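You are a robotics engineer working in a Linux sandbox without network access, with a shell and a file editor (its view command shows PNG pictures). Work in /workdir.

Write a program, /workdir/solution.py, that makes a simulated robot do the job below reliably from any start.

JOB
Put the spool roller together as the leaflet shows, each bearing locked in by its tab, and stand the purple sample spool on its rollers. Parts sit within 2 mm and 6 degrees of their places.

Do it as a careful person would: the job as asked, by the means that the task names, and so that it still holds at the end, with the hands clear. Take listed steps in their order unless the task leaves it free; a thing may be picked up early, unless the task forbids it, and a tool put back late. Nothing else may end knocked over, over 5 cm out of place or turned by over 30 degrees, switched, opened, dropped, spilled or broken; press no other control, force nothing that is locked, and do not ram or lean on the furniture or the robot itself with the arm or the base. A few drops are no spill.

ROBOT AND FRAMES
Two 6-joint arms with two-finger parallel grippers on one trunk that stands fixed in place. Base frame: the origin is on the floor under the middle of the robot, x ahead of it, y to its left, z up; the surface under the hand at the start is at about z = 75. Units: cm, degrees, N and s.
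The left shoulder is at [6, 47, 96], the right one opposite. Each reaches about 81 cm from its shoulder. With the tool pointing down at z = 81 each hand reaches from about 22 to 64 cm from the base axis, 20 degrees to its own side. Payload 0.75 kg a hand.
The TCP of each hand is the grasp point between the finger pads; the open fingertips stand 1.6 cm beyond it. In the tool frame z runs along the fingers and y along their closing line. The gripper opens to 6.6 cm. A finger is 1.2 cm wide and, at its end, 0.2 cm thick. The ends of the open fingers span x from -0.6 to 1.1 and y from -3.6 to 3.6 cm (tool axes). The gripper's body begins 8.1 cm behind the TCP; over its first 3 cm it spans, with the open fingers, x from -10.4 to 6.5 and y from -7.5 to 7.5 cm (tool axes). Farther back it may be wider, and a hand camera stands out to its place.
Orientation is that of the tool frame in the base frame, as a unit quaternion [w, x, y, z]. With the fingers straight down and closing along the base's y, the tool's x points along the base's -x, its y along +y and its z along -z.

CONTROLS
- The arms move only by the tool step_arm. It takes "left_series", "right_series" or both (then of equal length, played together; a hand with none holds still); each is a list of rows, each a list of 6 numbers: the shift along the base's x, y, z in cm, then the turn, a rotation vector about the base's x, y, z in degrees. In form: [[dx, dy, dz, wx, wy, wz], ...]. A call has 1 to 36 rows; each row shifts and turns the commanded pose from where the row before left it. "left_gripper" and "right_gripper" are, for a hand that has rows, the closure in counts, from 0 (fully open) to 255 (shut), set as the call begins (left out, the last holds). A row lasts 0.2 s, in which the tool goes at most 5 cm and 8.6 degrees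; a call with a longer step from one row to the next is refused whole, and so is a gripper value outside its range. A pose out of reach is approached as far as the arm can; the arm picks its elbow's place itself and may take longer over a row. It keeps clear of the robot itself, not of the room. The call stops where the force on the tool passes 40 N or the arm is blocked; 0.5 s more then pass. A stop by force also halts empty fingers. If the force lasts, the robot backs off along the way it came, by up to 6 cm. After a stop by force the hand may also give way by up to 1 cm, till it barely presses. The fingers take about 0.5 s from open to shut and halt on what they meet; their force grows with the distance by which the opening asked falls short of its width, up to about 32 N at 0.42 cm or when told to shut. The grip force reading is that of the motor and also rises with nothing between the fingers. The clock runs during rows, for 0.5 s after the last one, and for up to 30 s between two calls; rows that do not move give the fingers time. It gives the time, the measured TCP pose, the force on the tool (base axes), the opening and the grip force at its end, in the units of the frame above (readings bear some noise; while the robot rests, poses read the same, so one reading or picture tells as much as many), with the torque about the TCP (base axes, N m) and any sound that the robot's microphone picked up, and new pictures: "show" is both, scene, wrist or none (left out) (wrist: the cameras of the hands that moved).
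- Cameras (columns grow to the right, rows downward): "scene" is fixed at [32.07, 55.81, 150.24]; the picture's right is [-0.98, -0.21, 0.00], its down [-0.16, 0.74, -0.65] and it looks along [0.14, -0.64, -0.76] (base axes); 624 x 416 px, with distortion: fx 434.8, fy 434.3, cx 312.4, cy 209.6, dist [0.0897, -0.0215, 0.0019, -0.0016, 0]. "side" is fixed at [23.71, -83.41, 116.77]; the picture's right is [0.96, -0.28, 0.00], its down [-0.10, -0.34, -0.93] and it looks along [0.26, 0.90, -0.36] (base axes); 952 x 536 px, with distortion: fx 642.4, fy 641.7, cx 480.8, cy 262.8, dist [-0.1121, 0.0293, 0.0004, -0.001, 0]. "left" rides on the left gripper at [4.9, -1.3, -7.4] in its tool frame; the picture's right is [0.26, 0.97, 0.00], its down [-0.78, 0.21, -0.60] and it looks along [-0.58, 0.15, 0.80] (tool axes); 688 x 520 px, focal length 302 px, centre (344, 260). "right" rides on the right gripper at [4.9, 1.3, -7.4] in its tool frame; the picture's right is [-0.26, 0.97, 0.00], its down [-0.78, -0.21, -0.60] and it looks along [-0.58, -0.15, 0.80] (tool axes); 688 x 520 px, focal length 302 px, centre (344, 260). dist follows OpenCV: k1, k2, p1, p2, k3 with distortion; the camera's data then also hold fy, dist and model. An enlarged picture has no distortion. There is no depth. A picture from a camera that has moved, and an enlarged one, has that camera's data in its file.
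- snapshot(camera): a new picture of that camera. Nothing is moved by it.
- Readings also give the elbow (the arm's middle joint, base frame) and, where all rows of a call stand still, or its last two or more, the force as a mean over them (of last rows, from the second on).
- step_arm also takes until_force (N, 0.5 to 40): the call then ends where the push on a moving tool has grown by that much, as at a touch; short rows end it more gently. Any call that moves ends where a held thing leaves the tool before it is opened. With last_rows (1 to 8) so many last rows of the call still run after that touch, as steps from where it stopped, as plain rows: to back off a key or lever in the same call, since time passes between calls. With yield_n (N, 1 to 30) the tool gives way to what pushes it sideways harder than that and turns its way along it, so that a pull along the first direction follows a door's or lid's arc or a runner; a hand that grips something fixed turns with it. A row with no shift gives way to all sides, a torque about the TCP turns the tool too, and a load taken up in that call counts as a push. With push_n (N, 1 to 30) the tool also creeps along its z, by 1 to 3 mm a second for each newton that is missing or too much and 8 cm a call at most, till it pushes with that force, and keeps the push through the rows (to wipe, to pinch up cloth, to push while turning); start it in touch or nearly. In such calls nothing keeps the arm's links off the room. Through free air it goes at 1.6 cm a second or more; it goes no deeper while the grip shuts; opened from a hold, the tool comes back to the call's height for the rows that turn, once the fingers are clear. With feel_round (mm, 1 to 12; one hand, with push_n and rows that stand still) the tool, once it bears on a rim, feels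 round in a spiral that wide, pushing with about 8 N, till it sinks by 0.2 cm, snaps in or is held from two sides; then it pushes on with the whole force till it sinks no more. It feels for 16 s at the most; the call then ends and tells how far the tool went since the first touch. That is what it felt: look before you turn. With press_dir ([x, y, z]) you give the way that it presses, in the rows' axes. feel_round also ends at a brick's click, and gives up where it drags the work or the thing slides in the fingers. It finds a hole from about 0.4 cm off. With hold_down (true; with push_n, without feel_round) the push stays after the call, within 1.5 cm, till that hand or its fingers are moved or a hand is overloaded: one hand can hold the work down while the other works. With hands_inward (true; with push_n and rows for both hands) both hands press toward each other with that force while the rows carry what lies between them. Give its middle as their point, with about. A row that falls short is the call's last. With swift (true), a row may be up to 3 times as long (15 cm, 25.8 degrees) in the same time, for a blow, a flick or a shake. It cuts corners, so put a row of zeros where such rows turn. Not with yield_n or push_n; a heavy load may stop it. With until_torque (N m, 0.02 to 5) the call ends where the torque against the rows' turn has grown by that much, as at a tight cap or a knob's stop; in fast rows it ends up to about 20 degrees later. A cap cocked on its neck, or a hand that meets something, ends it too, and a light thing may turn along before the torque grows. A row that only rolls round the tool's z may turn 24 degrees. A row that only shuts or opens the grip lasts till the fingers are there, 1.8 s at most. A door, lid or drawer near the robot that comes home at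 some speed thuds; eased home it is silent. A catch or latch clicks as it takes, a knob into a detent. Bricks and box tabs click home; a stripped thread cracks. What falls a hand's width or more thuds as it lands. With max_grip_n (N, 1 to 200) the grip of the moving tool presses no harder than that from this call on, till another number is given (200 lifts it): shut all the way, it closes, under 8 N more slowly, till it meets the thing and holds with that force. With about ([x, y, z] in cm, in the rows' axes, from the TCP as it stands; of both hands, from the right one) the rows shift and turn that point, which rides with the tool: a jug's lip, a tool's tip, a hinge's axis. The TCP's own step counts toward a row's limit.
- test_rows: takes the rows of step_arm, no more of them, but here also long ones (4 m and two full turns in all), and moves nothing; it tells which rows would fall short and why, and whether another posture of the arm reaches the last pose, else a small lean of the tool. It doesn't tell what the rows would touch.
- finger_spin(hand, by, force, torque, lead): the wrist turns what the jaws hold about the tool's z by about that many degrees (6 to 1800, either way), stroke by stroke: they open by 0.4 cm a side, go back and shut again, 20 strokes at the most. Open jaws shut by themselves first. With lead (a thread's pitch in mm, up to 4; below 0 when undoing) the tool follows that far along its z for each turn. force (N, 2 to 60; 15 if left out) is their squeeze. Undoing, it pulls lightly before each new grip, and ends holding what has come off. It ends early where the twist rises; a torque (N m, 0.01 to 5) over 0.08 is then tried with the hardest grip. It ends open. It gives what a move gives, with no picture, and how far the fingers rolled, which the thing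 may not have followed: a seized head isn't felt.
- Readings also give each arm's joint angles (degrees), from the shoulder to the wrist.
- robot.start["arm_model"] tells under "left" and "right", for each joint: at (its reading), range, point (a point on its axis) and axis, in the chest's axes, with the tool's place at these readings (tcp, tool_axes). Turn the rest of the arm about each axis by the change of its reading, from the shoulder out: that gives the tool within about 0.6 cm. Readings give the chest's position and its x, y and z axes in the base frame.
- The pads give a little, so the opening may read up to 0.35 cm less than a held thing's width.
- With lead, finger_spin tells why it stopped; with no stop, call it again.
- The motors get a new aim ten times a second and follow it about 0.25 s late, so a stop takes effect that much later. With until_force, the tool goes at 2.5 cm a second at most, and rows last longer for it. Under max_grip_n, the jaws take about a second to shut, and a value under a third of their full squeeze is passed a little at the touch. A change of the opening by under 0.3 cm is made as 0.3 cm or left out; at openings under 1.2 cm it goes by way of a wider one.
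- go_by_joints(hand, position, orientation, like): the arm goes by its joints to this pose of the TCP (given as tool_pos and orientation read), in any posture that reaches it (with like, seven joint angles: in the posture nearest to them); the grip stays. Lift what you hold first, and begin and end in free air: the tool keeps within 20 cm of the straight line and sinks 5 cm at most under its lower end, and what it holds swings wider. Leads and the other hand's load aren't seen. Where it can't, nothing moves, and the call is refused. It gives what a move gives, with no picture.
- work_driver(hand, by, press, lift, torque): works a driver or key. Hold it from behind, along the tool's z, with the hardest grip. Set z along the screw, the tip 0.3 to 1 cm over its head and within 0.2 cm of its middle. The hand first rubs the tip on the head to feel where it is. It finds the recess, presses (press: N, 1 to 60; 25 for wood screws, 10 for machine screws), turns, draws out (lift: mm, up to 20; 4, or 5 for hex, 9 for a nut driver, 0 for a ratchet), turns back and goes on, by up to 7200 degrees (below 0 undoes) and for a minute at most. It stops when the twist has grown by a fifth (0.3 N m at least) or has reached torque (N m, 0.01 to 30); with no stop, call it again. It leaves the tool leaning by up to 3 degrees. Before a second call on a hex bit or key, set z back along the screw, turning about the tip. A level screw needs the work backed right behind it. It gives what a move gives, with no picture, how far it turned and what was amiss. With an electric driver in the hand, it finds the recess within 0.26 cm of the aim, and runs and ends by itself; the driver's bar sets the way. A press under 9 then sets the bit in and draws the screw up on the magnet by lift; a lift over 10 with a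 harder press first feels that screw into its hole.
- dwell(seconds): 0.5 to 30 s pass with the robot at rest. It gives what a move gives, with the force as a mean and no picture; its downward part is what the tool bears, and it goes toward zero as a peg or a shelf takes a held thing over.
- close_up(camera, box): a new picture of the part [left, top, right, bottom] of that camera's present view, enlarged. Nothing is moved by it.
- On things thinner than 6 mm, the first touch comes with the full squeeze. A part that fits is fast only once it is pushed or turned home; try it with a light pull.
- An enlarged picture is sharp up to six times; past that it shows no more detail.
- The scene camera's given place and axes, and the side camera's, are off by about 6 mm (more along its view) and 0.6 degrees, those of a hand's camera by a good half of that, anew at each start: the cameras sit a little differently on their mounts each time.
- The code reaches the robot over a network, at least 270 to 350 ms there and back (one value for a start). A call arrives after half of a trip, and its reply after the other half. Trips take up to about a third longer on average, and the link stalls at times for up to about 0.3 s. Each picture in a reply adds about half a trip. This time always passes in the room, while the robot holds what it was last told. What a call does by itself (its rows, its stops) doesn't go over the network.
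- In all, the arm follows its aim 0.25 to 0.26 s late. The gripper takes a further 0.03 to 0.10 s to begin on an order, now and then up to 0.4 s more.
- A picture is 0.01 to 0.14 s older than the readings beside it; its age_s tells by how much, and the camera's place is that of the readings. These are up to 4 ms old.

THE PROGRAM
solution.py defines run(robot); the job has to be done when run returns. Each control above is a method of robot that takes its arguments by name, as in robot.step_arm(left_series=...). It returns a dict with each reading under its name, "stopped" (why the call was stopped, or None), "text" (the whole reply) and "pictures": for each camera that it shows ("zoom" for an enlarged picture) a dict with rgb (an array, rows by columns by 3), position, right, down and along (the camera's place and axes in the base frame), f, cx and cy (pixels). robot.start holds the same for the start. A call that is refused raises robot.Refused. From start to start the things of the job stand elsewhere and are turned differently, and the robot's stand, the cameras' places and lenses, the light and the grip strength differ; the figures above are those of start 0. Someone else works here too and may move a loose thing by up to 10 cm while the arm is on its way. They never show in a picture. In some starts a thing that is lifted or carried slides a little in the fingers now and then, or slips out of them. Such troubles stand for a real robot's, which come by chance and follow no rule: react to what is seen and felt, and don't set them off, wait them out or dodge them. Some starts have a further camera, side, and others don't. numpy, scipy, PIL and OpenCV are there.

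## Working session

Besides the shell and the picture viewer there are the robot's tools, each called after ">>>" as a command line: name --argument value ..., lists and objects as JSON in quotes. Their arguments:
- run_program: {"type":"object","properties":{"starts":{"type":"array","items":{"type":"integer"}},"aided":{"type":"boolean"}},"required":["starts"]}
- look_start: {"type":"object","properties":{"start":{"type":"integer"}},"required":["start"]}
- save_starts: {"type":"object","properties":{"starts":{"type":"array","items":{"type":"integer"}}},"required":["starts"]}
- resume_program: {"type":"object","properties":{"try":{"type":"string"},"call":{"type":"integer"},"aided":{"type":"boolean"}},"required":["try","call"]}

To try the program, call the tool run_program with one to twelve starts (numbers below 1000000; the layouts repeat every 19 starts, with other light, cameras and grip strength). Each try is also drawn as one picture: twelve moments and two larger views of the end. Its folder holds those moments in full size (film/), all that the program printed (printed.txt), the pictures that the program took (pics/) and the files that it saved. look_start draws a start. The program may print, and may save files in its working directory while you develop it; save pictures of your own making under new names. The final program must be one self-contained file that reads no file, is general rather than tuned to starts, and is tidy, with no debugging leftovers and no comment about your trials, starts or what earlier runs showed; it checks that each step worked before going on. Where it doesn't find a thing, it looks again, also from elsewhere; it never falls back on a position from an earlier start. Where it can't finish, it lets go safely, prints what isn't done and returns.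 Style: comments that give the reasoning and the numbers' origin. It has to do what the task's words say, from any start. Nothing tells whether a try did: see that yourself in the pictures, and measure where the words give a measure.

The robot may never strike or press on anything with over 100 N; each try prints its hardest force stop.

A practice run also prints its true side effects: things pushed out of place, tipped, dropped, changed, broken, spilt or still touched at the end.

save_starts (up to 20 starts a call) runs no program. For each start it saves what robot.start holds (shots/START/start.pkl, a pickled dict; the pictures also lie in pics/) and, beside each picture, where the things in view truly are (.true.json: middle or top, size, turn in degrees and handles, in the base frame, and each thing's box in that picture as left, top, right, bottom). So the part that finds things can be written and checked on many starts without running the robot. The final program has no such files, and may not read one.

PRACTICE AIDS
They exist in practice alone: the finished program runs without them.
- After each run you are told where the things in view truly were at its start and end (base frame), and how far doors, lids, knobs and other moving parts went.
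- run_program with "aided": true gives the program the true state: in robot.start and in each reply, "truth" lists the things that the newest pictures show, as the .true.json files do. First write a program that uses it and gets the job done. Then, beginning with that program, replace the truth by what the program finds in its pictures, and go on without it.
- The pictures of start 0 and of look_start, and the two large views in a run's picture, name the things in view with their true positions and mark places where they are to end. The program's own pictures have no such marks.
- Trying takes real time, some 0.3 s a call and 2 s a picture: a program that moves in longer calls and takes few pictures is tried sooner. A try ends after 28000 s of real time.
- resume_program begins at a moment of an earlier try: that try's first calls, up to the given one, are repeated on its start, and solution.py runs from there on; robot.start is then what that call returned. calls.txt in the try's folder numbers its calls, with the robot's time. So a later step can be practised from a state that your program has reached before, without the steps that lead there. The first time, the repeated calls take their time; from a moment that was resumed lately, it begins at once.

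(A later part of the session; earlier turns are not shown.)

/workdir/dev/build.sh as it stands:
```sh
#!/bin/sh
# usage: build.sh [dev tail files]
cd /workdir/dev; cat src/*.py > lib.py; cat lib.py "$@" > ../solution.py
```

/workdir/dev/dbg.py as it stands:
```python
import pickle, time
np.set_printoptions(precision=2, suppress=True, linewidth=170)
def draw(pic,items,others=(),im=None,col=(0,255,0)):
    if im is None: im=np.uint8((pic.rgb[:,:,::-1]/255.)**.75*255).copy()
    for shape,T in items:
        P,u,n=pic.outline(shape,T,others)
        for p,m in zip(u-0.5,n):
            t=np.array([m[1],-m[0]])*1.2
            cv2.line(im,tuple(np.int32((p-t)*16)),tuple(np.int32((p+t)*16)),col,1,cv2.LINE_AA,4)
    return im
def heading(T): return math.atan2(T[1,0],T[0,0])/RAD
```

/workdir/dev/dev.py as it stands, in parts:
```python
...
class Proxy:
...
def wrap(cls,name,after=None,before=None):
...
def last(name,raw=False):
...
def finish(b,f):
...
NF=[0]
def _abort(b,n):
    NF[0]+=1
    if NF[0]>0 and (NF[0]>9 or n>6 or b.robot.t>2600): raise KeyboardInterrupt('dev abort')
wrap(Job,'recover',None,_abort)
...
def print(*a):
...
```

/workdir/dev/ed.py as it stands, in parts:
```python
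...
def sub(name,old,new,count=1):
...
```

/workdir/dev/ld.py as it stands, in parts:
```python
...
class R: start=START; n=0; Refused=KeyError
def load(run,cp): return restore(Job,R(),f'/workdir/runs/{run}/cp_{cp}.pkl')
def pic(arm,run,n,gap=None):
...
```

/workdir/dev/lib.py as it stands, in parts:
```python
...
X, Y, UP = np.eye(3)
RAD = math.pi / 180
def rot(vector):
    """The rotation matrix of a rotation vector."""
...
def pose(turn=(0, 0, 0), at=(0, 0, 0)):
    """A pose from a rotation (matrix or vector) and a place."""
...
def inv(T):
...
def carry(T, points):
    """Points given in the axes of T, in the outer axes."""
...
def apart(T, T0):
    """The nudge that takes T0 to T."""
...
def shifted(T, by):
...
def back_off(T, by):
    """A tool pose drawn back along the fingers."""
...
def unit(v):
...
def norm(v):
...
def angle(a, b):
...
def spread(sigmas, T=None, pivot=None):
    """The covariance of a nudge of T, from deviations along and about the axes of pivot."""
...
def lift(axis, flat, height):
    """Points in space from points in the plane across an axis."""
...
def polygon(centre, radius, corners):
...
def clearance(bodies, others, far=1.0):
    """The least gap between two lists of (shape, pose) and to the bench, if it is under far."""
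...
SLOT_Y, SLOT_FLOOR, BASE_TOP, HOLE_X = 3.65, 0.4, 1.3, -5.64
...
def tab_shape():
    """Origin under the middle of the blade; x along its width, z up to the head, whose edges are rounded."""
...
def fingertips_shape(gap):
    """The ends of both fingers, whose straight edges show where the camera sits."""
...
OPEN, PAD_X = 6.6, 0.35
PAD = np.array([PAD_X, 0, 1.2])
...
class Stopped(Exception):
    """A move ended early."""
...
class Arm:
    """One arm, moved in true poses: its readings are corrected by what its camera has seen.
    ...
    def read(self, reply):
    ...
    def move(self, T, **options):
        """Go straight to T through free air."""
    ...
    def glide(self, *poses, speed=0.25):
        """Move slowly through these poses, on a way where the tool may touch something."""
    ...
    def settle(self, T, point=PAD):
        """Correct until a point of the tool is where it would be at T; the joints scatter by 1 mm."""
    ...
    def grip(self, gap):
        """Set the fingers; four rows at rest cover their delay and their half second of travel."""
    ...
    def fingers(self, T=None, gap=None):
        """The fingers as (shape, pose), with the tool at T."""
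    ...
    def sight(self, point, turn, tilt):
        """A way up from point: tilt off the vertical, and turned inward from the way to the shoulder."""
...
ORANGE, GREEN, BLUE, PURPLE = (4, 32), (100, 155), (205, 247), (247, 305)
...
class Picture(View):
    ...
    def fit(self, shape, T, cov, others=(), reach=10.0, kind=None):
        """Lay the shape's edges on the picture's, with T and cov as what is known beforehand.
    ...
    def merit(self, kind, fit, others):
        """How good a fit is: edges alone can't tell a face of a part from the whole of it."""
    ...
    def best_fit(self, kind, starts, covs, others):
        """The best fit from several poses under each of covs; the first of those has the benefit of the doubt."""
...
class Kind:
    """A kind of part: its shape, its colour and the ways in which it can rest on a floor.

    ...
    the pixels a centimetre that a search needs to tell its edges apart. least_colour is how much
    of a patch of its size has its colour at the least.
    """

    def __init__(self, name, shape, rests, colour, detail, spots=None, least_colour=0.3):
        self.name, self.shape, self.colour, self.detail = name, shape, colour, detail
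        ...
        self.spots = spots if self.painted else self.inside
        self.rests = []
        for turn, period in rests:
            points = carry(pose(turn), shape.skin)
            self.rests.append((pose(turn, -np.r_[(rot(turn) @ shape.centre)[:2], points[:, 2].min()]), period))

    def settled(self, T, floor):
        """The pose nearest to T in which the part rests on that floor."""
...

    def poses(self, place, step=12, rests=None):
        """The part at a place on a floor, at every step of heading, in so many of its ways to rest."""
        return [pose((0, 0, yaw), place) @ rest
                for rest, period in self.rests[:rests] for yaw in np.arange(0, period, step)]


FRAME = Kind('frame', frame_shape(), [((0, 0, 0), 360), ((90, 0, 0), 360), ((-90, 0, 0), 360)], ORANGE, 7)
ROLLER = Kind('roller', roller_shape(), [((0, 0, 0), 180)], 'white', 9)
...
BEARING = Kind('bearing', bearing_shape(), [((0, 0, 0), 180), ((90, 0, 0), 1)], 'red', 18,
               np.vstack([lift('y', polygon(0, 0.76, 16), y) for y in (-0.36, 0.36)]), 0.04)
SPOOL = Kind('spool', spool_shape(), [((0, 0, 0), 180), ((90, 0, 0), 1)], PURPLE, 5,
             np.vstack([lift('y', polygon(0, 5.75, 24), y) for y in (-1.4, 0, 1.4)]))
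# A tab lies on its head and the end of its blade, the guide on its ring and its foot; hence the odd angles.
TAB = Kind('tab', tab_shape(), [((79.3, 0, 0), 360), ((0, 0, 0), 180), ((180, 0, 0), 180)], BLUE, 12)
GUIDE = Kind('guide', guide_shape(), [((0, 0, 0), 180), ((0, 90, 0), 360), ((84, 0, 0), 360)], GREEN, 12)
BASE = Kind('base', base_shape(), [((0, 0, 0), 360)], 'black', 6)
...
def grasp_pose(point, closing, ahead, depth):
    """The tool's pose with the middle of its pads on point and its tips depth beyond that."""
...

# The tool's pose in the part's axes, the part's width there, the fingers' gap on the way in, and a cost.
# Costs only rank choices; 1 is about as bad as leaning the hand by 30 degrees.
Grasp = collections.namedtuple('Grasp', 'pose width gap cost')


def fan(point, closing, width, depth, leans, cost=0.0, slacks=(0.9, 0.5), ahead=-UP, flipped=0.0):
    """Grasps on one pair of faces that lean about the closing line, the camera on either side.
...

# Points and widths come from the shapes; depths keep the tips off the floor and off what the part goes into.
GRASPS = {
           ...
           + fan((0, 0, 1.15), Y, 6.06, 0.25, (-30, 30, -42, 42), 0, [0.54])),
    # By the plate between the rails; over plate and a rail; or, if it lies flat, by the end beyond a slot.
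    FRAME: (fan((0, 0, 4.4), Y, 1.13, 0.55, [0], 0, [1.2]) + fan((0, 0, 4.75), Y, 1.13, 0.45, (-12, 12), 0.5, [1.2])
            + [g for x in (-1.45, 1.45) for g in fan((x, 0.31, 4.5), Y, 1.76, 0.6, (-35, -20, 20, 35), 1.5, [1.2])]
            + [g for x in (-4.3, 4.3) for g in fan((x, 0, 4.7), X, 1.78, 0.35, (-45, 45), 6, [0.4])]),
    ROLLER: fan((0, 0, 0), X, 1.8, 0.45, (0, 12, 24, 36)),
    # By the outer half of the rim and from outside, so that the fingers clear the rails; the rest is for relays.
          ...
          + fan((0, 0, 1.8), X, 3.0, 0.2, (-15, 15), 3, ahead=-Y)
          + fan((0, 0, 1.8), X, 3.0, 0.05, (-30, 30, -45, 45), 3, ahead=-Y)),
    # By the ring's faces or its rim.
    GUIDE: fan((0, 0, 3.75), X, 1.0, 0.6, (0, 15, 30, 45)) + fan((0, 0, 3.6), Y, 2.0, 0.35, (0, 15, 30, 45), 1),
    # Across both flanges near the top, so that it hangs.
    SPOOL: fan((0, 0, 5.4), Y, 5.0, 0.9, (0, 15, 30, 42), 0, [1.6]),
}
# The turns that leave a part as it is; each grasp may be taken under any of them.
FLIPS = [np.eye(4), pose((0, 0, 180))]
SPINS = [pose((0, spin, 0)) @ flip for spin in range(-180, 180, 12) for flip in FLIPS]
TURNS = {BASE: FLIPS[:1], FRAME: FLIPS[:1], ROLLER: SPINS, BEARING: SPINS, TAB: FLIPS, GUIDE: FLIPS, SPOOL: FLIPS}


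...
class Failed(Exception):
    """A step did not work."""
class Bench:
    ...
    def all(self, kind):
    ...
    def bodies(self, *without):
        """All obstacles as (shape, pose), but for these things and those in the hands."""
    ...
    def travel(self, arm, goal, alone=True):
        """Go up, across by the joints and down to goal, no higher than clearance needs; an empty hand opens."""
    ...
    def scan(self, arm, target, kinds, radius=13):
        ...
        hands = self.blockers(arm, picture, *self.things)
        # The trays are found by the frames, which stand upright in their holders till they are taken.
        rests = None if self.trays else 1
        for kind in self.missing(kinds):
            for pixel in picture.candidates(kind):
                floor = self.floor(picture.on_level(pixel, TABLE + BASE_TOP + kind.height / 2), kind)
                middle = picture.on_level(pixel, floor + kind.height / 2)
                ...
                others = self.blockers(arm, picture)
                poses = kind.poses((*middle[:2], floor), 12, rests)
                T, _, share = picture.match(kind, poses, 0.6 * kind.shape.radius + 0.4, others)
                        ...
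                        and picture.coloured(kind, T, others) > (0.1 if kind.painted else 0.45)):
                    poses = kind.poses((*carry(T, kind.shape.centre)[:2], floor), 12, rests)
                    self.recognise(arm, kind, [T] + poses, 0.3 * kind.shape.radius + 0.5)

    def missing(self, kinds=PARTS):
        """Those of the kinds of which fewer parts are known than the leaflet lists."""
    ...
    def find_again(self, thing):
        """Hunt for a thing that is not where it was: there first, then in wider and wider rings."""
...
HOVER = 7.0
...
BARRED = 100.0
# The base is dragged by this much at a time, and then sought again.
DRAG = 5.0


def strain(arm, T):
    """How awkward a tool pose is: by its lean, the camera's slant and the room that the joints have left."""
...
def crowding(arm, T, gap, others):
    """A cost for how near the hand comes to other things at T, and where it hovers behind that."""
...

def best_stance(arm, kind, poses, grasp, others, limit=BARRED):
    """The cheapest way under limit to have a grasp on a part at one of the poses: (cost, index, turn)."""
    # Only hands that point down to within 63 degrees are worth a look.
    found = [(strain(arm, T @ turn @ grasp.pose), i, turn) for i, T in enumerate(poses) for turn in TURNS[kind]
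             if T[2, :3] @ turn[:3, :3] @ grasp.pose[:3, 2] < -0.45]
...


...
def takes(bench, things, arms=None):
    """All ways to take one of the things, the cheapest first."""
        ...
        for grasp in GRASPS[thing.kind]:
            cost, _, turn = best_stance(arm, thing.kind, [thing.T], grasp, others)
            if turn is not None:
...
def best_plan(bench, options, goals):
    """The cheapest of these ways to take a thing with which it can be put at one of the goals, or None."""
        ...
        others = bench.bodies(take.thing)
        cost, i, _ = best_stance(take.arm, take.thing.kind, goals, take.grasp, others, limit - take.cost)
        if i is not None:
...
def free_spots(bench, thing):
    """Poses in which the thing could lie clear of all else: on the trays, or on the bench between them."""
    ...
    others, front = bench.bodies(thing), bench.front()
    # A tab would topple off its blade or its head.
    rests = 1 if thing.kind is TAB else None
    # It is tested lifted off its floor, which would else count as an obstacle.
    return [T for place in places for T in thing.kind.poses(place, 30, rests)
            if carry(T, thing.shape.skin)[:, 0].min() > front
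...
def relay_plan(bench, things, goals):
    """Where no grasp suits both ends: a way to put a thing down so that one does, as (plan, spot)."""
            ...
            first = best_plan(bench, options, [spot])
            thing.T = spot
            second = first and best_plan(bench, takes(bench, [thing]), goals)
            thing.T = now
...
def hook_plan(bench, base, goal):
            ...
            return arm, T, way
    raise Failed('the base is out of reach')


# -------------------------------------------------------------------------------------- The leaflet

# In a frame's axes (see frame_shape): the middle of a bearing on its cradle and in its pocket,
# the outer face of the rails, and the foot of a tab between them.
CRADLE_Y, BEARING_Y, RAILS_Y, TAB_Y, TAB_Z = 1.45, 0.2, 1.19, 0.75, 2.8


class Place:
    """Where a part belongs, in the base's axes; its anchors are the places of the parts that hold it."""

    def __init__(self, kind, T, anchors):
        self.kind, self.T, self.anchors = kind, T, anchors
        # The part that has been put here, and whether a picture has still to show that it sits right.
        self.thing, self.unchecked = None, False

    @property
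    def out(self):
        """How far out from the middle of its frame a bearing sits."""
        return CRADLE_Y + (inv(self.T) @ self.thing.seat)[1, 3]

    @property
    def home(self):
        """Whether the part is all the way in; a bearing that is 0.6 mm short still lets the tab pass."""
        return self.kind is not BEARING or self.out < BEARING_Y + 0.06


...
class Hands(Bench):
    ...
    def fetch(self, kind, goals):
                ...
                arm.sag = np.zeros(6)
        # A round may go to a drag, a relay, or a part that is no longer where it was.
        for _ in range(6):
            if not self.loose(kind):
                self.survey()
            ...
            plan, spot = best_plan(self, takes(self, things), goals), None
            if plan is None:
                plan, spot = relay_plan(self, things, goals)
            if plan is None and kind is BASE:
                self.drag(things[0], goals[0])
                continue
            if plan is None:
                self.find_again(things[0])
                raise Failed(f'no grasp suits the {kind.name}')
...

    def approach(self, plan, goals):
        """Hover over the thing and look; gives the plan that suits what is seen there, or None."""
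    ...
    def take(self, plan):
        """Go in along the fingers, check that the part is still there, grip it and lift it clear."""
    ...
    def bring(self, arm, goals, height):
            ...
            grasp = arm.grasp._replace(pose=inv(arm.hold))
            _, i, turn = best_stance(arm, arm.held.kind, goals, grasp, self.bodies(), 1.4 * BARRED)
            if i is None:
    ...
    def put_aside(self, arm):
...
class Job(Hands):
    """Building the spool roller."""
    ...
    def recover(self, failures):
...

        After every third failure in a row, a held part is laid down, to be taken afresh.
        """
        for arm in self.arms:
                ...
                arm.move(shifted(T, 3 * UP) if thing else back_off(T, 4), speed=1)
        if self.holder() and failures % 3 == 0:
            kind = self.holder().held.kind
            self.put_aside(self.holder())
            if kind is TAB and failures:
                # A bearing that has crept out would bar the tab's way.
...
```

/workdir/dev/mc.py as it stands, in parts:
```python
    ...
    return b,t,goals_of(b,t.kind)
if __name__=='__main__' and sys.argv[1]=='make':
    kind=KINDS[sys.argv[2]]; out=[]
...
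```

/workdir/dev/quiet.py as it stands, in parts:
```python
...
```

```bash
cd /workdir/dev; cat > /tmp/t1.py <<'EOF'
import os; os.chdir('/tmp'); exec(open('/workdir/dev/ld.py').read())
b=Job(R()); run='048_start174'; ims=[]
raw0=json.load(open(glob.glob(f'/workdir/runs/{run}/pics/000_left.json')[0])) if glob.glob(f'/workdir/runs/{run}/pics/000_left.json') else None
for n in ('585','604'):
    arm=b.left; p=pic(arm,run,n,2.12)
    # finger fit tells the tool in this picture
    T,_,sh=p.fit(fingertips_shape(2.2),arm.tool,spread([0.3]*3+[1]*3),reach=25); print(n,'fingers',apart(T,arm.tool),round(sh,2),'lean',angle(T[:3,2],-UP))
    tool=T; others=arm.fingers(tool,2.2); res=[]
    for lean in range(-60,61,10):
        g=grasp_pose(np.array([0,0,3.2]),X,rot(X*lean)@-UP,0.3); T0=tool@inv(g); pads=tool@pose(at=PAD)
        starts=[pads@pose(at=(x,0,z))@inv(pads)@T0 for x in(-.3,0,.3) for z in (0,.4)]
        f=p.best_fit(TAB,starts,[spread([.2,.06,.2,1,5,1],T0,pads)],others)
        h=inv(tool)@f[0]; res.append((p.merit(TAB,f,others),f))
        print('  ',lean,'share %.2f merit %.2f'%(f[2],res[-1][0]),'turn %.0f'%(math.atan2(h[0,2],-h[2,2])/RAD),'head',carry(h,(0,0,3.2)))
    ims.append(draw(p,[(TAB.shape,max(res,key=lambda r:r[0])[1][0])],others))
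cv2.imwrite('/tmp/m.png',np.hstack(ims))
EOF
python3 /tmp/t1.py
```

```text
585 fingers [-0.23  0.13 -0.44  0.42  0.34  0.11] 0.89 lean 3.4508116725604663
   -60 share 0.60 merit 0.78 turn -69 head [-0.01  0.06  1.15]
   -50 share 0.64 merit 0.85 turn -59 head [-0.36  0.07  1.56]
   -40 share 0.65 merit 0.83 turn -38 head [0.39 0.03 0.64]
   -30 share 0.65 merit 0.83 turn -38 head [0.39 0.03 0.64]
   -20 share 0.60 merit 0.81 turn -15 head [0.25 0.03 1.07]
   -10 share 0.71 merit 0.93 turn -6 head [0.34 0.02 0.96]
   0 share 0.69 merit 0.97 turn 8 head [0.29 0.05 1.04]
   10 share 0.71 merit 0.98 turn 8 head [0.31 0.04 1.  ]
   20 share 0.87 merit 0.99 turn 22 head [0.3  0.07 1.78]
   30 share 0.93 merit 1.08 turn 28 head [-0.11  0.07  1.57]
   40 share 0.95 merit 1.12 turn 31 head [-0.12  0.07  1.56]
   50 share 0.78 merit 0.98 turn 58 head [0.53 0.04 1.  ]
   60 share 0.81 merit 1.02 turn 58 head [0.54 0.04 0.99]
604 fingers [-0.23  0.14 -0.47  0.51  0.29  0.1 ] 0.97 lean 3.106497939316843
   -60 share 0.72 merit 0.89 turn -57 head [-0.16  0.05  1.6 ]
   -50 share 0.69 merit 0.86 turn -57 head [-0.16  0.05  1.6 ]
   -40 share 0.67 merit 0.84 turn -57 head [-0.16  0.05  1.6 ]
   -30 share 0.65 merit 0.83 turn -26 head [-0.41  0.05  2.42]
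   -20 share 0.60 merit 0.77 turn -27 head [-0.12  0.01  1.3 ]
   -10 share 0.56 merit 0.74 turn -3 head [0.22 0.05 1.46]
   0 share 0.89 merit 1.18 turn 23 head [0.28 0.04 1.27]
   10 share 0.90 merit 1.20 turn 23 head [0.28 0.04 1.28]
   20 share 0.90 merit 1.20 turn 23 head [0.28 0.04 1.27]
   30 share 0.94 merit 1.23 turn 25 head [0.27 0.04 1.28]
   40 share 0.94 merit 1.21 turn 31 head [0.26 0.04 1.23]
   50 share 0.94 merit 1.21 turn 31 head [0.25 0.04 1.24]
   60 share 0.72 merit 0.93 turn 57 head [0.08 0.05 1.51]
```

View /tmp/m.png

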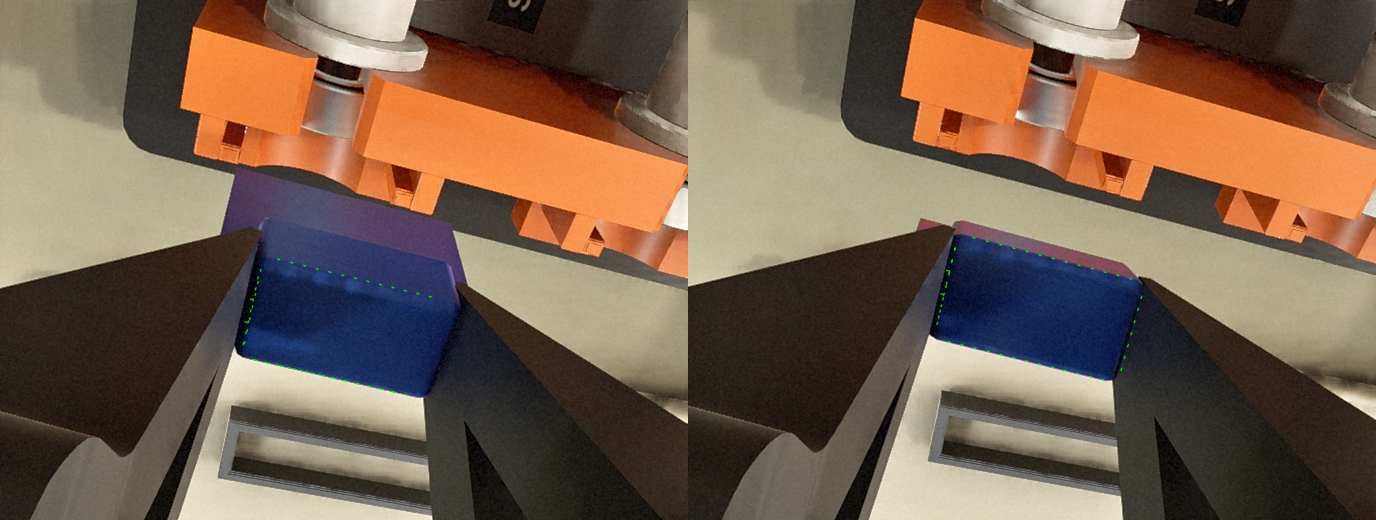

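```bash
cd /workdir/dev; cat ed.py; cat > /tmp/e1.py <<'EOF'
from ed import sub
sub('50','''    of a patch of its size has its colour at the least.
    """

    def __init__(self, name, shape, rests, colour, detail, spots=None, least_colour=0.3):''','''    of a patch of its size has its colour at the least. layings are the ways in which it may be
    let go on a floor, where those are not its rests.
    """

    def __init__(self, name, shape, rests, colour, detail, spots=None, least_colour=0.3, layings=None):''')
sub('50','''        self.rests = []
        for turn, period in rests:
            points = carry(pose(turn), shape.skin)
            self.rests.append((pose(turn, -np.r_[(rot(turn) @ shape.centre)[:2], points[:, 2].min()]), period))
''','''        self.rests, self.layings = ([(self.on_floor(turn), period) for turn, period in ways]
                                    for ways in (rests, layings or rests))

    def on_floor(self, turn):
        """The part so turned, with its middle over the origin and its lowest point level with it."""
        return pose(turn, -np.r_[(rot(turn) @ self.shape.centre)[:2], carry(pose(turn), self.shape.skin)[:, 2].min()])
''')
sub('50','''    def poses(self, place, step=12, rests=None):
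        """The part at a place on a floor, at every step of heading, in so many of its ways to rest."""
        return [pose((0, 0, yaw), place) @ rest
                for rest, period in self.rests[:rests] for yaw in np.arange(0, period, step)]

''','''
def stood_at(place, rests, step):
    """A part's poses at a place on a floor, in each of these rests and at every step of heading."""
    return [pose((0, 0, yaw), place) @ rest for rest, period in rests for yaw in np.arange(0, period, step)]

''')
sub('50','''TAB = Kind('tab', tab_shape(), [((79.3, 0, 0), 360), ((0, 0, 0), 180), ((180, 0, 0), 180)], BLUE, 12)''',
'''# A tab is not stood on its blade or its head; let go halfway from there, it falls onto its side.
TAB = Kind('tab', tab_shape(), [((79.3, 0, 0), 360), ((0, 0, 0), 180), ((180, 0, 0), 180)], BLUE, 12,
           layings=[((tilt, 0, 0), 360) for tilt in (79.3, 45, 125)])''')
sub('50','''    # By the plate between the rails; over plate and a rail; or, if it lies flat, by the end beyond a slot.
''','''    # By the plate between the rails, or over plate and a rail. One that lies flat is taken with the
    # fingers in its slots, by the middle or by an end; or else from top to foot, for a relay.
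''')
sub('50','''            + [g for x in (-4.3, 4.3) for g in fan((x, 0, 4.7), X, 1.78, 0.35, (-45, 45), 6, [0.4])]),''',
'''            + [g for x, width, cost in ((0, 5.17, 4), (-4.3, 1.78, 6), (4.3, 1.78, 6))
               for g in fan((x, 0, 4.7), X, width, 0.35, (-60, -45, -30, 30, 45, 60), cost, [0.4])]
            + [g for x in (-1.5, 0, 1.5) for m in (-1, 1)
               for g in fan((x, -0.2 * m, 2.5), UP, 5.0, 0.3, (-25, 0, 25), 4 + abs(x), ahead=m * Y)]),''')
sub('50','''          + fan((0, 0, 1.8), X, 3.0, 0.05, (-30, 30, -45, 45), 3, ahead=-Y)),
    # By the ring's faces or its rim.
    GUIDE: fan((0, 0, 3.75), X, 1.0, 0.6, (0, 15, 30, 45)) + fan((0, 0, 3.6), Y, 2.0, 0.35, (0, 15, 30, 45), 1),''',
'''          + fan((0, 0, 1.8), X, 3.0, 0.05, (-30, 30, -45, 45), 3, ahead=-Y)
          + fan((0, 0, 0.6), X, 3.0, 0.4, (0, 20, 40), 3, ahead=UP)
          + fan((0, 0, 0.6), Y, 0.3, 0.4, (0, 25), 4, [1.2], ahead=UP)),
    # By the ring's faces or its rim; the pads keep higher on one that lies.
    GUIDE: (fan((0, 0, 3.75), X, 1.0, 0.6, (0, 15, 30, 45)) + fan((0, 0, 3.6), Y, 2.0, 0.35, (0, 15, 30, 45), 1)
            + fan((0, 0, 3.6), X, 1.0, 0.35, (60, 75, 90, 110), 1)
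            + fan((0.25, 0, 3.6), Y, 2.0, 0.25, (32, 45, 60, 75, 90, 110), 2)),''')
sub('70','''        rests = None if self.trays else 1
        for kind in self.missing(kinds):
''','''        for kind in self.missing(kinds):
            rests = kind.rests if self.trays else kind.rests[:1]
''')
sub('70','''        # The trays are found by the frames, which stand upright in their holders till they are taken.
        for kind in self.missing(kinds):
''','''        for kind in self.missing(kinds):
            # The trays are found by the frames, which stand upright in their holders till they are taken.
''')
sub('70','kind.poses((*middle[:2], floor), 12, rests)','stood_at((*middle[:2], floor), rests, 12)')
sub('70','kind.poses((*carry(T, kind.shape.centre)[:2], floor), 12, rests)','stood_at((*carry(T, kind.shape.centre)[:2], floor), rests, 12)')
sub('80','''    # A tab would topple off its blade or its head.
    rests = 1 if thing.kind is TAB else None
''','')
sub('80','thing.kind.poses(place, 30, rests)','stood_at(place, thing.kind.layings, 30)')
sub('80','''            thing.T = spot
''','''            thing.T = thing.kind.settled(spot, carry(spot, thing.shape.skin)[:, 2].min())
''')
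sub('90','''        After every third failure in a row, a held part is laid down, to be taken afresh.
''','''        After every third failure in a row, a held part is laid down, to be taken afresh. A tab is
        after each: it may have turned in the fingers, which the camera can't tell.
''')
sub('90','''        if self.holder() and failures % 3 == 0:
            kind = self.holder().held.kind
            self.put_aside(self.holder())
''','''        kind = self.holder() and self.holder().held.kind
        if kind is TAB or (kind and failures % 3 == 0):
            self.put_aside(self.holder())
''')
EOF
PYTHONPATH=. python3 /tmp/e1.py; ./build.sh; python3 lint.py; export OMP_NUM_THREADS=1 OPENBLAS_NUM_THREADS=1
(python3 mc.py test frame; python3 mc.py test guide) > /tmp/a.txt 2>&1 & (python3 mc.py test tab) > /tmp/b.txt 2>&1; wait; cat /tmp/a.txt /tmp/b.txt | cut -c1-250
```

```text
import sys
def sub(name,old,new,count=1):
    import glob
    p,=glob.glob(f'/workdir/dev/src/{name}*.py') if name[0].isdigit() else [f'/workdir/dev/{name}']
    s=open(p).read()
    assert s.count(old)>=1,(name,old[:70])
    assert count==0 or s.count(old)==count,(name,s.count(old),old[:70])
    open(p,'w').write(s.replace(old,new))
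undefined set()
attrs set()
unused ['run'] []
4 norelay 042_start159 rest 1 tilt 19 u 0.4 [ 52.54 -11.23  77.02] 1s
11 norelay 047_start165 rest 1 tilt 11 u 0.0 [ 46.25 -13.38  78.17] 1s
17 norelay 047_start166 rest 1 tilt 16 u 0.1 [ 48.5  -18.44  77.37] 2s
18 norelay 047_start168 rest 1 tilt 0 u 1.0 [49.55  0.44 77.55] 1s
23 norelay 042_start149 rest 1 tilt 16 u 0.0 [ 48.15 -20.77  78.12] 1s
25 norelay 047_start167 rest 1 tilt 2 u 0.5 [38.73  2.44 77.5 ] 3s
32 norelay 042_start154 rest 1 tilt 12 u 1.0 [ 47.42 -14.39  77.21] 2s
37 norelay 047_start160 rest 1 tilt 1 u 0.0 [34.25  9.87 77.52] 2s
45 norelay 042_start149 rest 1 tilt 0 u 1.0 [46.58 -7.31 77.56] 2s
49 norelay 047_start171 rest 1 tilt 0 u 1.0 [48.98 -7.06 77.54] 2s
frame [((0, 'direct'), 11), ((1, 'direct'), 10), ((1, 'norelay'), 10), ((1, 'relay'), 1), ((2, 'direct'), 20), ((2, 'relay'), 8)] worst 4 s bad 4,11,17,18,23,25,32,37,45,49
5 norelay 042_start148 rest 1 tilt 28 u 0.3 [36.3  12.91 76.44] 13s
6 norelay 042_start159 rest 2 tilt 0 u 0.0 [52.46 31.93 76.26] 7s
12 notake 047_start167 rest 1 tilt 0 u 1.0 [35.16 -1.29 76.83] 0s
14 notake 047_start170 rest 1 tilt 18 u 1.0 [25.24  3.22 76.13] 0s
15 norelay 042_start148 rest 1 tilt 0 u 0.0 [34.71 20.12 75.9 ] 8s
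18 norelay 047_start170 rest 1 tilt 0 u 0.0 [30.27 34.18 76.57] 9s
19 norelay 047_start166 rest 2 tilt 16 u 0.5 [44.32  7.87 76.64] 8s
20 norelay 042_start153 rest 1 tilt 22 u 0.0 [46.2  44.15 76.41] 12s
23 norelay 047_start164 rest 1 tilt 0 u 0.5 [26.03  7.53 75.9 ] 12s
30 norelay 047_start161 rest 2 tilt 8 u 0.6 [32.28 11.97 77.02] 10s
40 norelay 042_start153 rest 1 tilt 12 u 0.2 [43.12 34.68 76.3 ] 12s
41 norelay 047_start163 rest 2 tilt 1 u 0.0 [44.27 41.89 76.26] 9s
45 notake 042_start151 rest 2 tilt 32 u 0.7 [28.55  9.34 76.6 ] 0s
47 norelay 042_start153 rest 2 tilt 0 u 0.1 [45.34 35.01 76.26] 14s
52 norelay 042_start148 rest 1 tilt 0 u 0.5 [33.45  3.44 76.7 ] 12s
54 norelay 047_start170 rest 2 tilt 1 u 0.3 [31.53 26.83 76.26] 9s
58 norelay 047_start161 rest 2 tilt 1 u 0.1 [30.61 28.68 76.26] 8s
59 norelay 042_start150 rest 1 tilt 0 u 0.0 [36.85 23.47 75.9 ] 10s
guide [((0, 'direct'), 2), ((1, 'direct'), 15), ((1, 'norelay'), 8), ((1, 'notake'), 2), ((1, 'relay'), 17), ((2, 'norelay'), 7), ((2, 'notake'), 1), ((2, 'relay'), 8)] worst 14 s bad 5,6,12,14,15,18,19,20,23,30,40,41,45,47,52,54,58,59
15 norelay 047_start160 rest 2 tilt 0 u 0.0 [ 34.02 -30.37  77.2 ] 2s
37 notake 042_start159 rest 0 tilt 0 u 1.0 [55.82 -9.46 75.46] 0s
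tab [((0, 'direct'), 30), ((0, 'notake'), 1), ((0, 'relay'), 19), ((2, 'norelay'), 1), ((2, 'relay'), 9)] worst 4 s bad 15,37
```

```bash
cd /workdir/dev; cat > /tmp/t2.py <<'EOF'
__name__='x'; exec(open('/workdir/dev/mc.py').read())
cases=pickle.load(open(f'/workdir/dev/mc_{sys.argv[1]}.pkl','rb'))
for n in map(int,sys.argv[2].split(',')):
    b,t,goals=setup(cases[n]); o=takes(b,[t]); sp=free_spots(b,t); now=t.T; C=collections.Counter()
    for s in sp:
        f=best_plan(b,o[:12],[s]); t.T=s; tk=takes(b,[t]) if f else []; sec=best_plan(b,tk,goals); t.T=now
        C[round(angle(s[:3,2],UP)/45),int(np.sign(round(s[2,1]))),'first' if f else '-', 'takes' if tk else '-','second' if sec else '-']+=1
    print(n,'options',len(o),[(p.arm.name[0],round(p.cost,1),p.grasp.width) for p in o[:14]],'spots',len(sp),'places',len({tuple(np.round(carry(s,t.shape.centre)[:2])) for s in sp}),'goals',len(goals)); print('   ',sorted(C.items()))
EOF
python3 /tmp/t2.py frame 4,18,25,37 & python3 /tmp/t2.py guide 6,15,23 > /tmp/b.txt; wait; cat /tmp/b.txt
```

```text
4 options 16 [('r', np.float64(6.8), 5.0), ('r', np.float64(7.2), 5.0), ('r', np.float64(7.3), 5.0), ('r', np.float64(7.3), 5.0), ('r', np.float64(7.9), 5.0), ('r', np.float64(8.4), 5.0), ('r', np.float64(8.5), 5.0), ('r', np.float64(8.7), 5.0), ('r', np.float64(8.7), 5.0), ('r', np.float64(8.7), 5.0), ('r', np.float64(8.9), 5.0), ('r', np.float64(9.0), 5.0), ('r', np.float64(10.6), 1.78), ('r', np.float64(11.9), 5.0)] spots 168 places 22 goals 2
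    [((0, 0, '-', '-', '-'), 79), ((2, -1, '-', '-', '-'), 51), ((2, 1, '-', '-', '-'), 38)]
18 options 6 [('r', np.float64(8.0), 5.0), ('r', np.float64(8.1), 5.0), ('r', np.float64(8.7), 5.0), ('r', np.float64(9.3), 5.0), ('r', np.float64(9.6), 5.0), ('r', np.float64(10.2), 5.0)] spots 178 places 21 goals 1
    [((0, 0, '-', '-', '-'), 78), ((2, -1, '-', '-', '-'), 56), ((2, 1, '-', '-', '-'), 40), ((2, 1, 'first', 'takes', '-'), 4)]
25 options 59 [('l', np.float64(5.2), 5.0), ('l', np.float64(5.4), 5.0), ('r', np.float64(5.8), 5.0), ('l', np.float64(5.9), 5.0), ('l', np.float64(6.0), 5.0), ('r', np.float64(6.3), 5.0), ('l', np.float64(6.7), 5.0), ('l', np.float64(6.7), 5.0), ('l', np.float64(6.7), 5.0), ('r', np.float64(6.8), 5.17), ('l', np.float64(6.9), 5.0), ('l', np.float64(6.9), 5.0), ('l', np.float64(6.9), 5.0), ('r', np.float64(7.2), 5.17)] spots 115 places 18 goals 1
    [((0, 0, '-', '-', '-'), 61), ((2, -1, '-', '-', '-'), 36), ((2, 1, '-', '-', '-'), 7), ((2, 1, 'first', 'takes', '-'), 11)]
37 options 47 [('l', np.float64(5.0), 5.0), ('l', np.float64(5.2), 5.0), ('l', np.float64(5.9), 5.0), ('l', np.float64(5.9), 5.0), ('l', np.float64(6.2), 5.0), ('l', np.float64(6.5), 5.0), ('l', np.float64(6.5), 5.0), ('l', np.float64(6.5), 5.0), ('l', np.float64(6.6), 5.0), ('l', np.float64(6.7), 5.0), ('l', np.float64(6.7), 5.0), ('l', np.float64(6.7), 5.0), ('l', np.float64(7.2), 5.0), ('l', np.float64(7.2), 5.0)] spots 71 places 20 goals 1
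    [((0, 0, '-', '-', '-'), 47), ((2, -1, '-', '-', '-'), 16), ((2, 1, 'first', 'takes', '-'), 8)]
6 options 4 [('l', np.float64(1.6), 1.0), ('l', np.float64(1.7), 1.0), ('l', np.float64(3.1), 1.0), ('l', np.float64(3.2), 1.0)] spots 733 places 33 goals 1
    [((0, 0, '-', '-', '-'), 198), ((2, 0, '-', '-', '-'), 262), ((2, 1, '-', '-', '-'), 197), ((2, 1, 'first', 'takes', '-'), 76)]
15 options 18 [('l', np.float64(2.8), 2.0), ('l', np.float64(3.2), 2.0), ('l', np.float64(3.2), 2.0), ('l', np.float64(3.2), 2.0), ('l', np.float64(3.3), 2.0), ('l', np.float64(3.7), 2.0), ('l', np.float64(4.3), 2.0), ('l', np.float64(4.6), 2.0), ('l', np.float64(4.7), 2.0), ('l', np.float64(4.7), 2.0), ('l', np.float64(4.7), 2.0), ('l', np.float64(4.8), 2.0), ('l', np.float64(5.2), 2.0), ('l', np.float64(5.7), 2.0)] spots 568 places 27 goals 1
    [((0, 0, '-', '-', '-'), 158), ((2, 0, '-', '-', '-'), 120), ((2, 0, 'first', 'takes', '-'), 77), ((2, 1, '-', '-', '-'), 213)]
23 options 12 [('l', np.float64(3.3), 2.0), ('l', np.float64(3.6), 2.0), ('r', np.float64(3.8), 2.0), ('l', np.float64(3.9), 2.0), ('l', np.float64(4.2), 2.0), ('l', np.float64(4.8), 2.0), ('l', np.float64(5.0), 2.0), ('r', np.float64(5.0), 2.0), ('l', np.float64(5.3), 2.0), ('r', np.float64(5.3), 2.0), ('l', np.float64(5.7), 2.0), ('r', np.float64(6.5), 2.0)] spots 577 places 29 goals 1
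    [((0, 0, '-', '-', '-'), 174), ((2, 0, '-', '-', '-'), 83), ((2, 0, 'first', 'takes', '-'), 109), ((2, 1, '-', '-', '-'), 211)]
```

```bash
cd /workdir/dev; cat > /tmp/e2.py <<'EOF'
from ed import sub
sub('80','''    others, front = bench.bodies(thing), bench.front()
''','''    # Till the rollers are in, the base's top is the widest free space.
    places += [carry(base.T, (x, y, BASE_TOP)) for base in bench.all(BASE) if thing.kind is FRAME
               for x in (0, -2, 2) for y in (0, -2, 2)]
    others, front = bench.bodies(thing), bench.front()
''')
sub('80','takes(bench, [thing])[:12], thing.T','takes(bench, [thing]), thing.T')
EOF
PYTHONPATH=. python3 /tmp/e2.py; ./build.sh; cat >> mc.py <<'EOF'
EOF
python3 - <<'EOF'
s=open('/workdir/dev/mc.py').read()
s=s.replace("if __name__=='__main__' and sys.argv[1]=='make':","""def EXTRA(b,t,goals):
    up=[s for s in free_spots(b,t) if s[2,2]>.99]
    return 'two' if up and relay_plan(b,[t],up)[0] else None
if __name__=='__main__' and sys.argv[1]=='make':""")
open('/workdir/dev/mc.py','w').write(s)
EOF
export OMP_NUM_THREADS=1 OPENBLAS_NUM_THREADS=1
(python3 mc.py test frame 4,11,17,18,23,25,32,37,45,49; python3 mc.py test tab 15,37) > /tmp/a.txt 2>&1 & (python3 mc.py test guide 5,6,12,14,15,18,19,20,23,30) > /tmp/b.txt 2>&1; wait; cat /tmp/a.txt /tmp/b.txt | cut -c1-250
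```

```text
18 norelay 047_start168 rest 1 tilt 0 u 1.0 [49.55  0.44 77.55] 4s
49 norelay 047_start171 rest 1 tilt 0 u 1.0 [48.98 -7.06 77.54] 6s
frame [((1, 'norelay'), 2), ((1, 'relay'), 8)] worst 13 s bad 18,49
15 norelay 047_start160 rest 2 tilt 0 u 0.0 [ 34.02 -30.37  77.2 ] 3s
37 notake 042_start159 rest 0 tilt 0 u 1.0 [55.82 -9.46 75.46] 1s
tab [((0, 'notake'), 1), ((2, 'norelay'), 1)] worst 3 s bad 15,37
12 notake 047_start167 rest 1 tilt 0 u 1.0 [35.16 -1.29 76.83] 1s
14 notake 047_start170 rest 1 tilt 18 u 1.0 [25.24  3.22 76.13] 1s
guide [((1, 'notake'), 2), ((1, 'relay'), 2), ((1, 'two'), 3), ((2, 'two'), 3)] worst 19 s bad 12,14
```

```bash
cd /workdir/dev; cat > /tmp/e3.py <<'EOF'
from ed import sub
import re
sub('50','''# The tool's pose in the part's axes, the part's width there, the fingers' gap on the way in, and a cost.
# Costs only rank choices; 1 is about as bad as leaning the hand by 30 degrees.
Grasp = collections.namedtuple('Grasp', 'pose width gap cost')
''','''# The tool's pose in the part's axes, the part's width there, the fingers' gap on the way in, a cost, and
# the turns of the part under which it serves too. Costs only rank choices; 1 is about as bad as
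# leaning the hand by 30 degrees.
Grasp = collections.namedtuple('Grasp', 'pose width gap cost turns', defaults=[[np.eye(4)]])
# The turns that leave a part as it is: end for end, and for a round one about its axis as well.
FLIPS = [np.eye(4), pose((0, 0, 180))]
SPINS = [pose((0, spin, 0)) @ flip for spin in range(-180, 180, 12) for flip in FLIPS]
''')
sub('50','''# The turns that leave a part as it is; each grasp may be taken under any of them.
FLIPS = [np.eye(4), pose((0, 0, 180))]
SPINS = [pose((0, spin, 0)) @ flip for spin in range(-180, 180, 12) for flip in FLIPS]
TURNS = {BASE: FLIPS[:1], FRAME: FLIPS[:1], ROLLER: SPINS, BEARING: SPINS, TAB: FLIPS, GUIDE: FLIPS, SPOOL: FLIPS}
''','')
sub('50','''# Points and widths come from''','''def under(turns, *fans):
    """The grasps of these fans, to be taken under any of the turns."""
    return [grasp._replace(turns=turns) for grasps in fans for grasp in grasps]


# Points and widths come from''')
p='/workdir/dev/src/50_kinds.py'; s=open(p).read()
a=s.index("    ROLLER: fan("); b=s.index("}\n",s.index("    SPOOL: fan("))
s=s[:a]+'''    ROLLER: under(SPINS, fan((0, 0, 0), X, 1.8, 0.45, (0, 12, 24, 36))),
    # By the outer half of the rim and from outside, so that the fingers clear the rails; the rest is for relays.
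    BEARING: under(SPINS, fan((0, 0.5, 0), X, 2.2, 0.35, (-25, -32), flipped=5),
                   fan((0, 0.4, 0), X, 2.2, 0.25, (-45, -55), 2), fan((0, 0, 0.5), Y, 0.7, 0.3, [0], 1),
                   fan((0, 0.15, 0), X, 2.2, 0.3, (-90, -75), 3)),
    # By the head's ends or its faces. One that lies in a tight place is also taken by the head's top
    # and ledge, or by the blade; one that stands on its head by the blade's end.
    TAB: under(FLIPS, fan((0, 0, 3.1), X, 2.2, 0.35, (0, 15)), fan((0, 0, 3.25), X, 2.2, 0.25, (30, 40, 50, 60)),
               fan((0, 0, 3.35), X, 2.2, 0.25, (75, 90, 105)), fan((0, 0, 3.35), X, 2.2, 0.25, [116], 1, [0.9]),
               fan((0, 0, 3.0), Y, 1.2, 0.4, (0, 15, 30), 0.3),
               *[fan((0.3 * np.sign(lean), 0.17 + 0.5 * abs(math.sin(lean * RAD)), 3.0),
                     UP, 1.2, 0, [lean], 2, [1.0], -Y) for lean in (-35, -20, 0, 20, 35)],
               fan((0, 0, 1.8), X, 3.0, 0.2, (-15, 15), 3, ahead=-Y),
               fan((0, 0, 1.8), X, 3.0, 0.05, (-30, 30, -45, 45), 3, ahead=-Y),
               fan((0, 0, 0.6), X, 3.0, 0.4, (0, 20, 40), 3, ahead=UP),
               fan((0, 0, 0.6), Y, 0.3, 0.4, (0, 25), 4, [1.2], ahead=UP)),
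    # By the ring's faces or its rim; on one that lies, the pads keep higher.
    GUIDE: under(FLIPS, fan((0, 0, 3.75), X, 1.0, 0.6, (0, 15, 30, 45)),
                 fan((0, 0, 3.6), Y, 2.0, 0.35, (0, 15, 30, 45), 1),
                 fan((0, 0, 3.6), X, 1.0, 0.35, (60, 75, 90, 110), 1),
                 fan((0.25, 0, 3.6), Y, 2.0, 0.25, (32, 45, 60, 75, 90, 110), 2)),
    # Across both flanges near the top, so that it hangs; one that lies flat, from its hub to its rim.
    SPOOL: (under(FLIPS, fan((0, 0, 5.4), Y, 5.0, 0.9, (0, 15, 30, 42), 0, [1.6]))
            + under(SPINS, fan((4.65, 2.3, 0), X, 4.0, 0.8, (-50, -40, 40, 50), 10, [1.4], ahead=-Y))),
'''+s[b:]
open(p,'w').write(s)
sub('80','def best_stance(arm, kind, poses,','def best_stance(arm, poses,')
sub('80','for turn in TURNS[kind]','for turn in grasp.turns')
sub('80','best_stance(arm, thing.kind, [thing.T]','best_stance(arm, [thing.T]')
sub('80','best_stance(take.arm, take.thing.kind, goals','best_stance(take.arm, goals')
sub('85','best_stance(arm, arm.held.kind, goals','best_stance(arm, goals')
sub('80','''# The base is dragged by this much at a time, and then sought again.
DRAG = 5.0
''','''# The base is dragged by this much at a time, and any other part shoved, and then sought again.
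DRAG, SHOVE = 5.0, 2.4
''')
sub('80','''    raise Failed('the base is out of reach')
''','''    raise Failed('the base is out of reach')


def shove_plan(bench, thing):
    """How to push a thing out of a tight place, as (arm, tool pose with the shut tips behind it, way)."""
    others, skin, found = bench.bodies(thing), carry(thing.T, thing.shape.skin), []
    # It is pushed near its top, so that one that stands on end falls over.
    height = max(skin[:, 2].min() + 0.3, skin[:, 2].max() - 0.8)
    top = skin[skin[:, 2] > height] - thing.centre
    for way in lift('z', polygon(0, 1, 12), 0):
        behind = top[np.abs(top @ np.cross(UP, way)) < 0.6] @ way
        if not len(behind) or skin[:, 0].min() + SHOVE * way[0] < bench.front():
            continue
        point = np.r_[(thing.centre + (behind.min() - 0.6) * way)[:2], height]
        room = sum(clearance([(thing.shape, shifted(thing.T, step * way + 0.45 * UP))], others, 1.5)
                   for step in (SHOVE / 2, SHOVE))
        for arm, turn, lean, m in itertools.product(bench.arms, (-30, 0, 30), (0, 20, 35, 50), (1, -1)):
            ahead = -arm.sight(point, turn, lean)
            T = grasp_pose(point, m * unit(way - (way @ ahead) * ahead), ahead, 0)
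            # Nearer to the robot there are more grasps; a push that has been tried comes last.
            cost = strain(arm, T) + strain(arm, shifted(T, SHOVE * way)) - 3 * room + 2 * way[0]
            found.append((cost + 5 * sum(norm(apart(T, tried)[3:]) < 20 for tried in thing.tried), arm, T, way))
    for cost, arm, T, way in sorted(found, key=lambda f: f[0]):
        if cost < BARRED / 2 and all(crowding(arm, shifted(T, step * way), 0, others) < 6 for step in (0, SHOVE / 2)):
            if clearance(arm.fingers(T, 0), [(thing.shape, thing.T)]) > 0.1:
                return arm, T, way
    raise Failed(f'no finger reaches the {thing.kind.name}')
''')
sub('85','''        for _ in range(6):
''','''        for _ in range(8):
''')
sub('85','''        # A round may go to a drag, a relay, or a part that is no longer where it was.
''','''        # A round may go to a drag, a shove, a relay, or a part that is no longer where it was.
''')
sub('85','''            if plan is None:
                self.find_again(things[0])
                raise Failed(f'no grasp suits the {kind.name}')
''','''            if plan is None:
                # It may take two relays: the first lays it so that the second can stand it upright.
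                plan, spot = relay_plan(self, things, [T for T in free_spots(self, things[0]) if T[2, 2] > 0.99])
            if plan is None:
                self.shove(things[0])
                continue
''')
sub('85','''    def approach(self, plan, goals):''','''    def shove(self, thing):
        """Push a part that no grasp reaches, unless a new look shows that it lies otherwise than thought."""
        before = thing.T
        self.find_again(thing)
        if norm(thing.centre - carry(before, thing.shape.centre)) > 0.5:
            return
        arm, T, way = shove_plan(self, thing)
        thing.tried.append(T)
        self.travel(arm, back_off(T, HOVER))
        arm.move(back_off(T, 1.5), gap=0, rest=3)
        arm.settle(back_off(T, 1.5))
        # In steps, and no farther once the hand lags by 5 mm, which is a push of some 5 N.
        for step in np.linspace(0, SHOVE, 5):
            arm.glide(shifted(T, step * way))
            if norm(carry(arm.tool, PAD) - carry(T, PAD) - step * way) > 0.5:
                break
        arm.move(back_off(shifted(arm.tool, -0.4 * way), 4), speed=1)
        self.find_again(thing)

    def approach(self, plan, goals):''')
EOF
PYTHONPATH=. python3 /tmp/e3.py; ./build.sh; python3 lint.py; awk 'length>120' lib.py; python3 - <<'EOF'
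s=open('/workdir/dev/mc.py').read()
s=s.replace("""    return 'two' if up and relay_plan(b,[t],up)[0] else None""","""    if relay_plan(b,[t],up)[0]: return 'two'
    try: a,T,way=shove_plan(b,t); print('  shove',t.centre,a.name,way,'lean %.0f'%angle(T[:3,2],-UP)); return 'shove'
    except Failed: return None""")
open('/workdir/dev/mc.py','w').write(s)
EOF
export OMP_NUM_THREADS=1 OPENBLAS_NUM_THREADS=1
(python3 mc.py test frame 18,49; python3 mc.py test tab 15,37;python3 mc.py test guide 12,14,45; python3 mc.py test bearing 28;  python3 mc.py test roller 39 ) > /tmp/a.txt 2>&1 & (python3 mc.py test spool 0,1,2,3,4,5,6,7,8,9,10,11,12,13,14) > /tmp/b.txt 2>&1; wait; cat /tmp/a.txt /tmp/b.txt | cut -c1-250
```

```text
undefined set()
attrs set()
unused ['run'] []
  shove [49.55  0.44 77.55] left [-0.71 -0.71  0.  ] lean 20
  shove [48.98 -7.06 77.54] right [-0.97 -0.26  0.  ] lean 20
frame [((1, 'shove'), 2)] worst 6 s bad 
15 norelay 047_start160 rest 2 tilt 0 u 0.0 [ 34.02 -30.37  77.2 ] 4s
  shove [55.82 -9.46 75.46] right [-0.71 -0.71  0.  ] lean 20
tab [((0, 'shove'), 1), ((2, 'norelay'), 1)] worst 4 s bad 15
  shove [35.16 -1.29 76.83] left [-0.97 -0.26  0.  ] lean 20
  shove [25.24  3.22 76.13] left [-0.26 -0.97  0.  ] lean 0
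  shove [28.55  9.34 76.6 ] left [-0.97 -0.26  0.  ] lean 0
guide [((1, 'shove'), 2), ((2, 'shove'), 1)] worst 1 s bad 
  shove [41.96  4.46 76.63] left [ 0.26 -0.97  0.  ] lean 0
bearing [((1, 'shove'), 1)] worst 2 s bad 
  shove [ 56.86 -35.09  77.01] right [-0.97  0.26  0.  ] lean 0
roller [((0, 'shove'), 1)] worst 1 s bad 
spool [((0, 'direct'), 3), ((1, 'direct'), 12)] worst 0 s bad 
```

```bash
cd /workdir/dev; cat > chaos.py <<'EOF'
CH=dict(done=set(),p={BASE:.15,FRAME:.5,ROLLER:.35,BEARING:.25,TAB:.35,GUIDE:.9,SPOOL:.8})
_follow=Arm.follow
def _cf(arm,path,speed=2.5,*a,**k):
    if arm.held and speed==3.0 and arm.held not in CH['done'] and 'rng' in CH:
        CH['done'].add(arm.held); rng=CH['rng']
        if rng.random()<CH['p'][arm.held.kind]:
            n=1+int(len(path)*rng.random()**1.3); _follow(arm,path[:n],speed,*a,**k)
            print('CHAOS drop',arm.robot.n,arm.name,arm.held.kind.name,n,len(path),carry(arm.tool@arm.hold,arm.held.shape.centre))
            arm.grip(min(OPEN,arm.grasp.gap+.4)); arm.grip(0); raise Stopped('chaos: the held thing left the tool')
    return _follow(arm,path,speed,*a,**k)
Arm.follow=_cf
def _abort(b,n): pass
_rec=Job.recover
def _r(b,n):
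    NF[0]=min(NF[0],0)
    if b.robot.t>4200: raise KeyboardInterrupt('dev abort')
    return _rec(b,n)
Job.recover=_r
wrap(Hands,'shove',lambda b,r,t: print('  shoved',t.centre,'up',t.T[2,:3]),lambda b,t: print(' SHOVE',b.robot.n,t.kind.name,t.centre,'up',t.T[2,:3]))
wrap(Bench,'find_again',lambda b,r,t: print('  FOUND',t.kind.name,t.centre,'up',t.T[2,:3],'yaw %.0f'%heading(t.T)))
def run(robot):
    CH['rng']=np.random.default_rng(int(abs(sum(robot.start['left_tool_pos'])*100+sum(robot.start['right_tool_pos'])*7000)))
    b=Job(Proxy(robot))
    finish(b,b.work)
EOF
sed -i 's/b.robot.t>2600/b.robot.t>4300/' dev.py; cp -r src src_bak13; ./build.sh dbg.py quiet.py dev.py chaos.py; cd /tmp; python3 -c "
import sys; sys.path.insert(0,'/workdir'); import solution"
```

```text
(no output)
```

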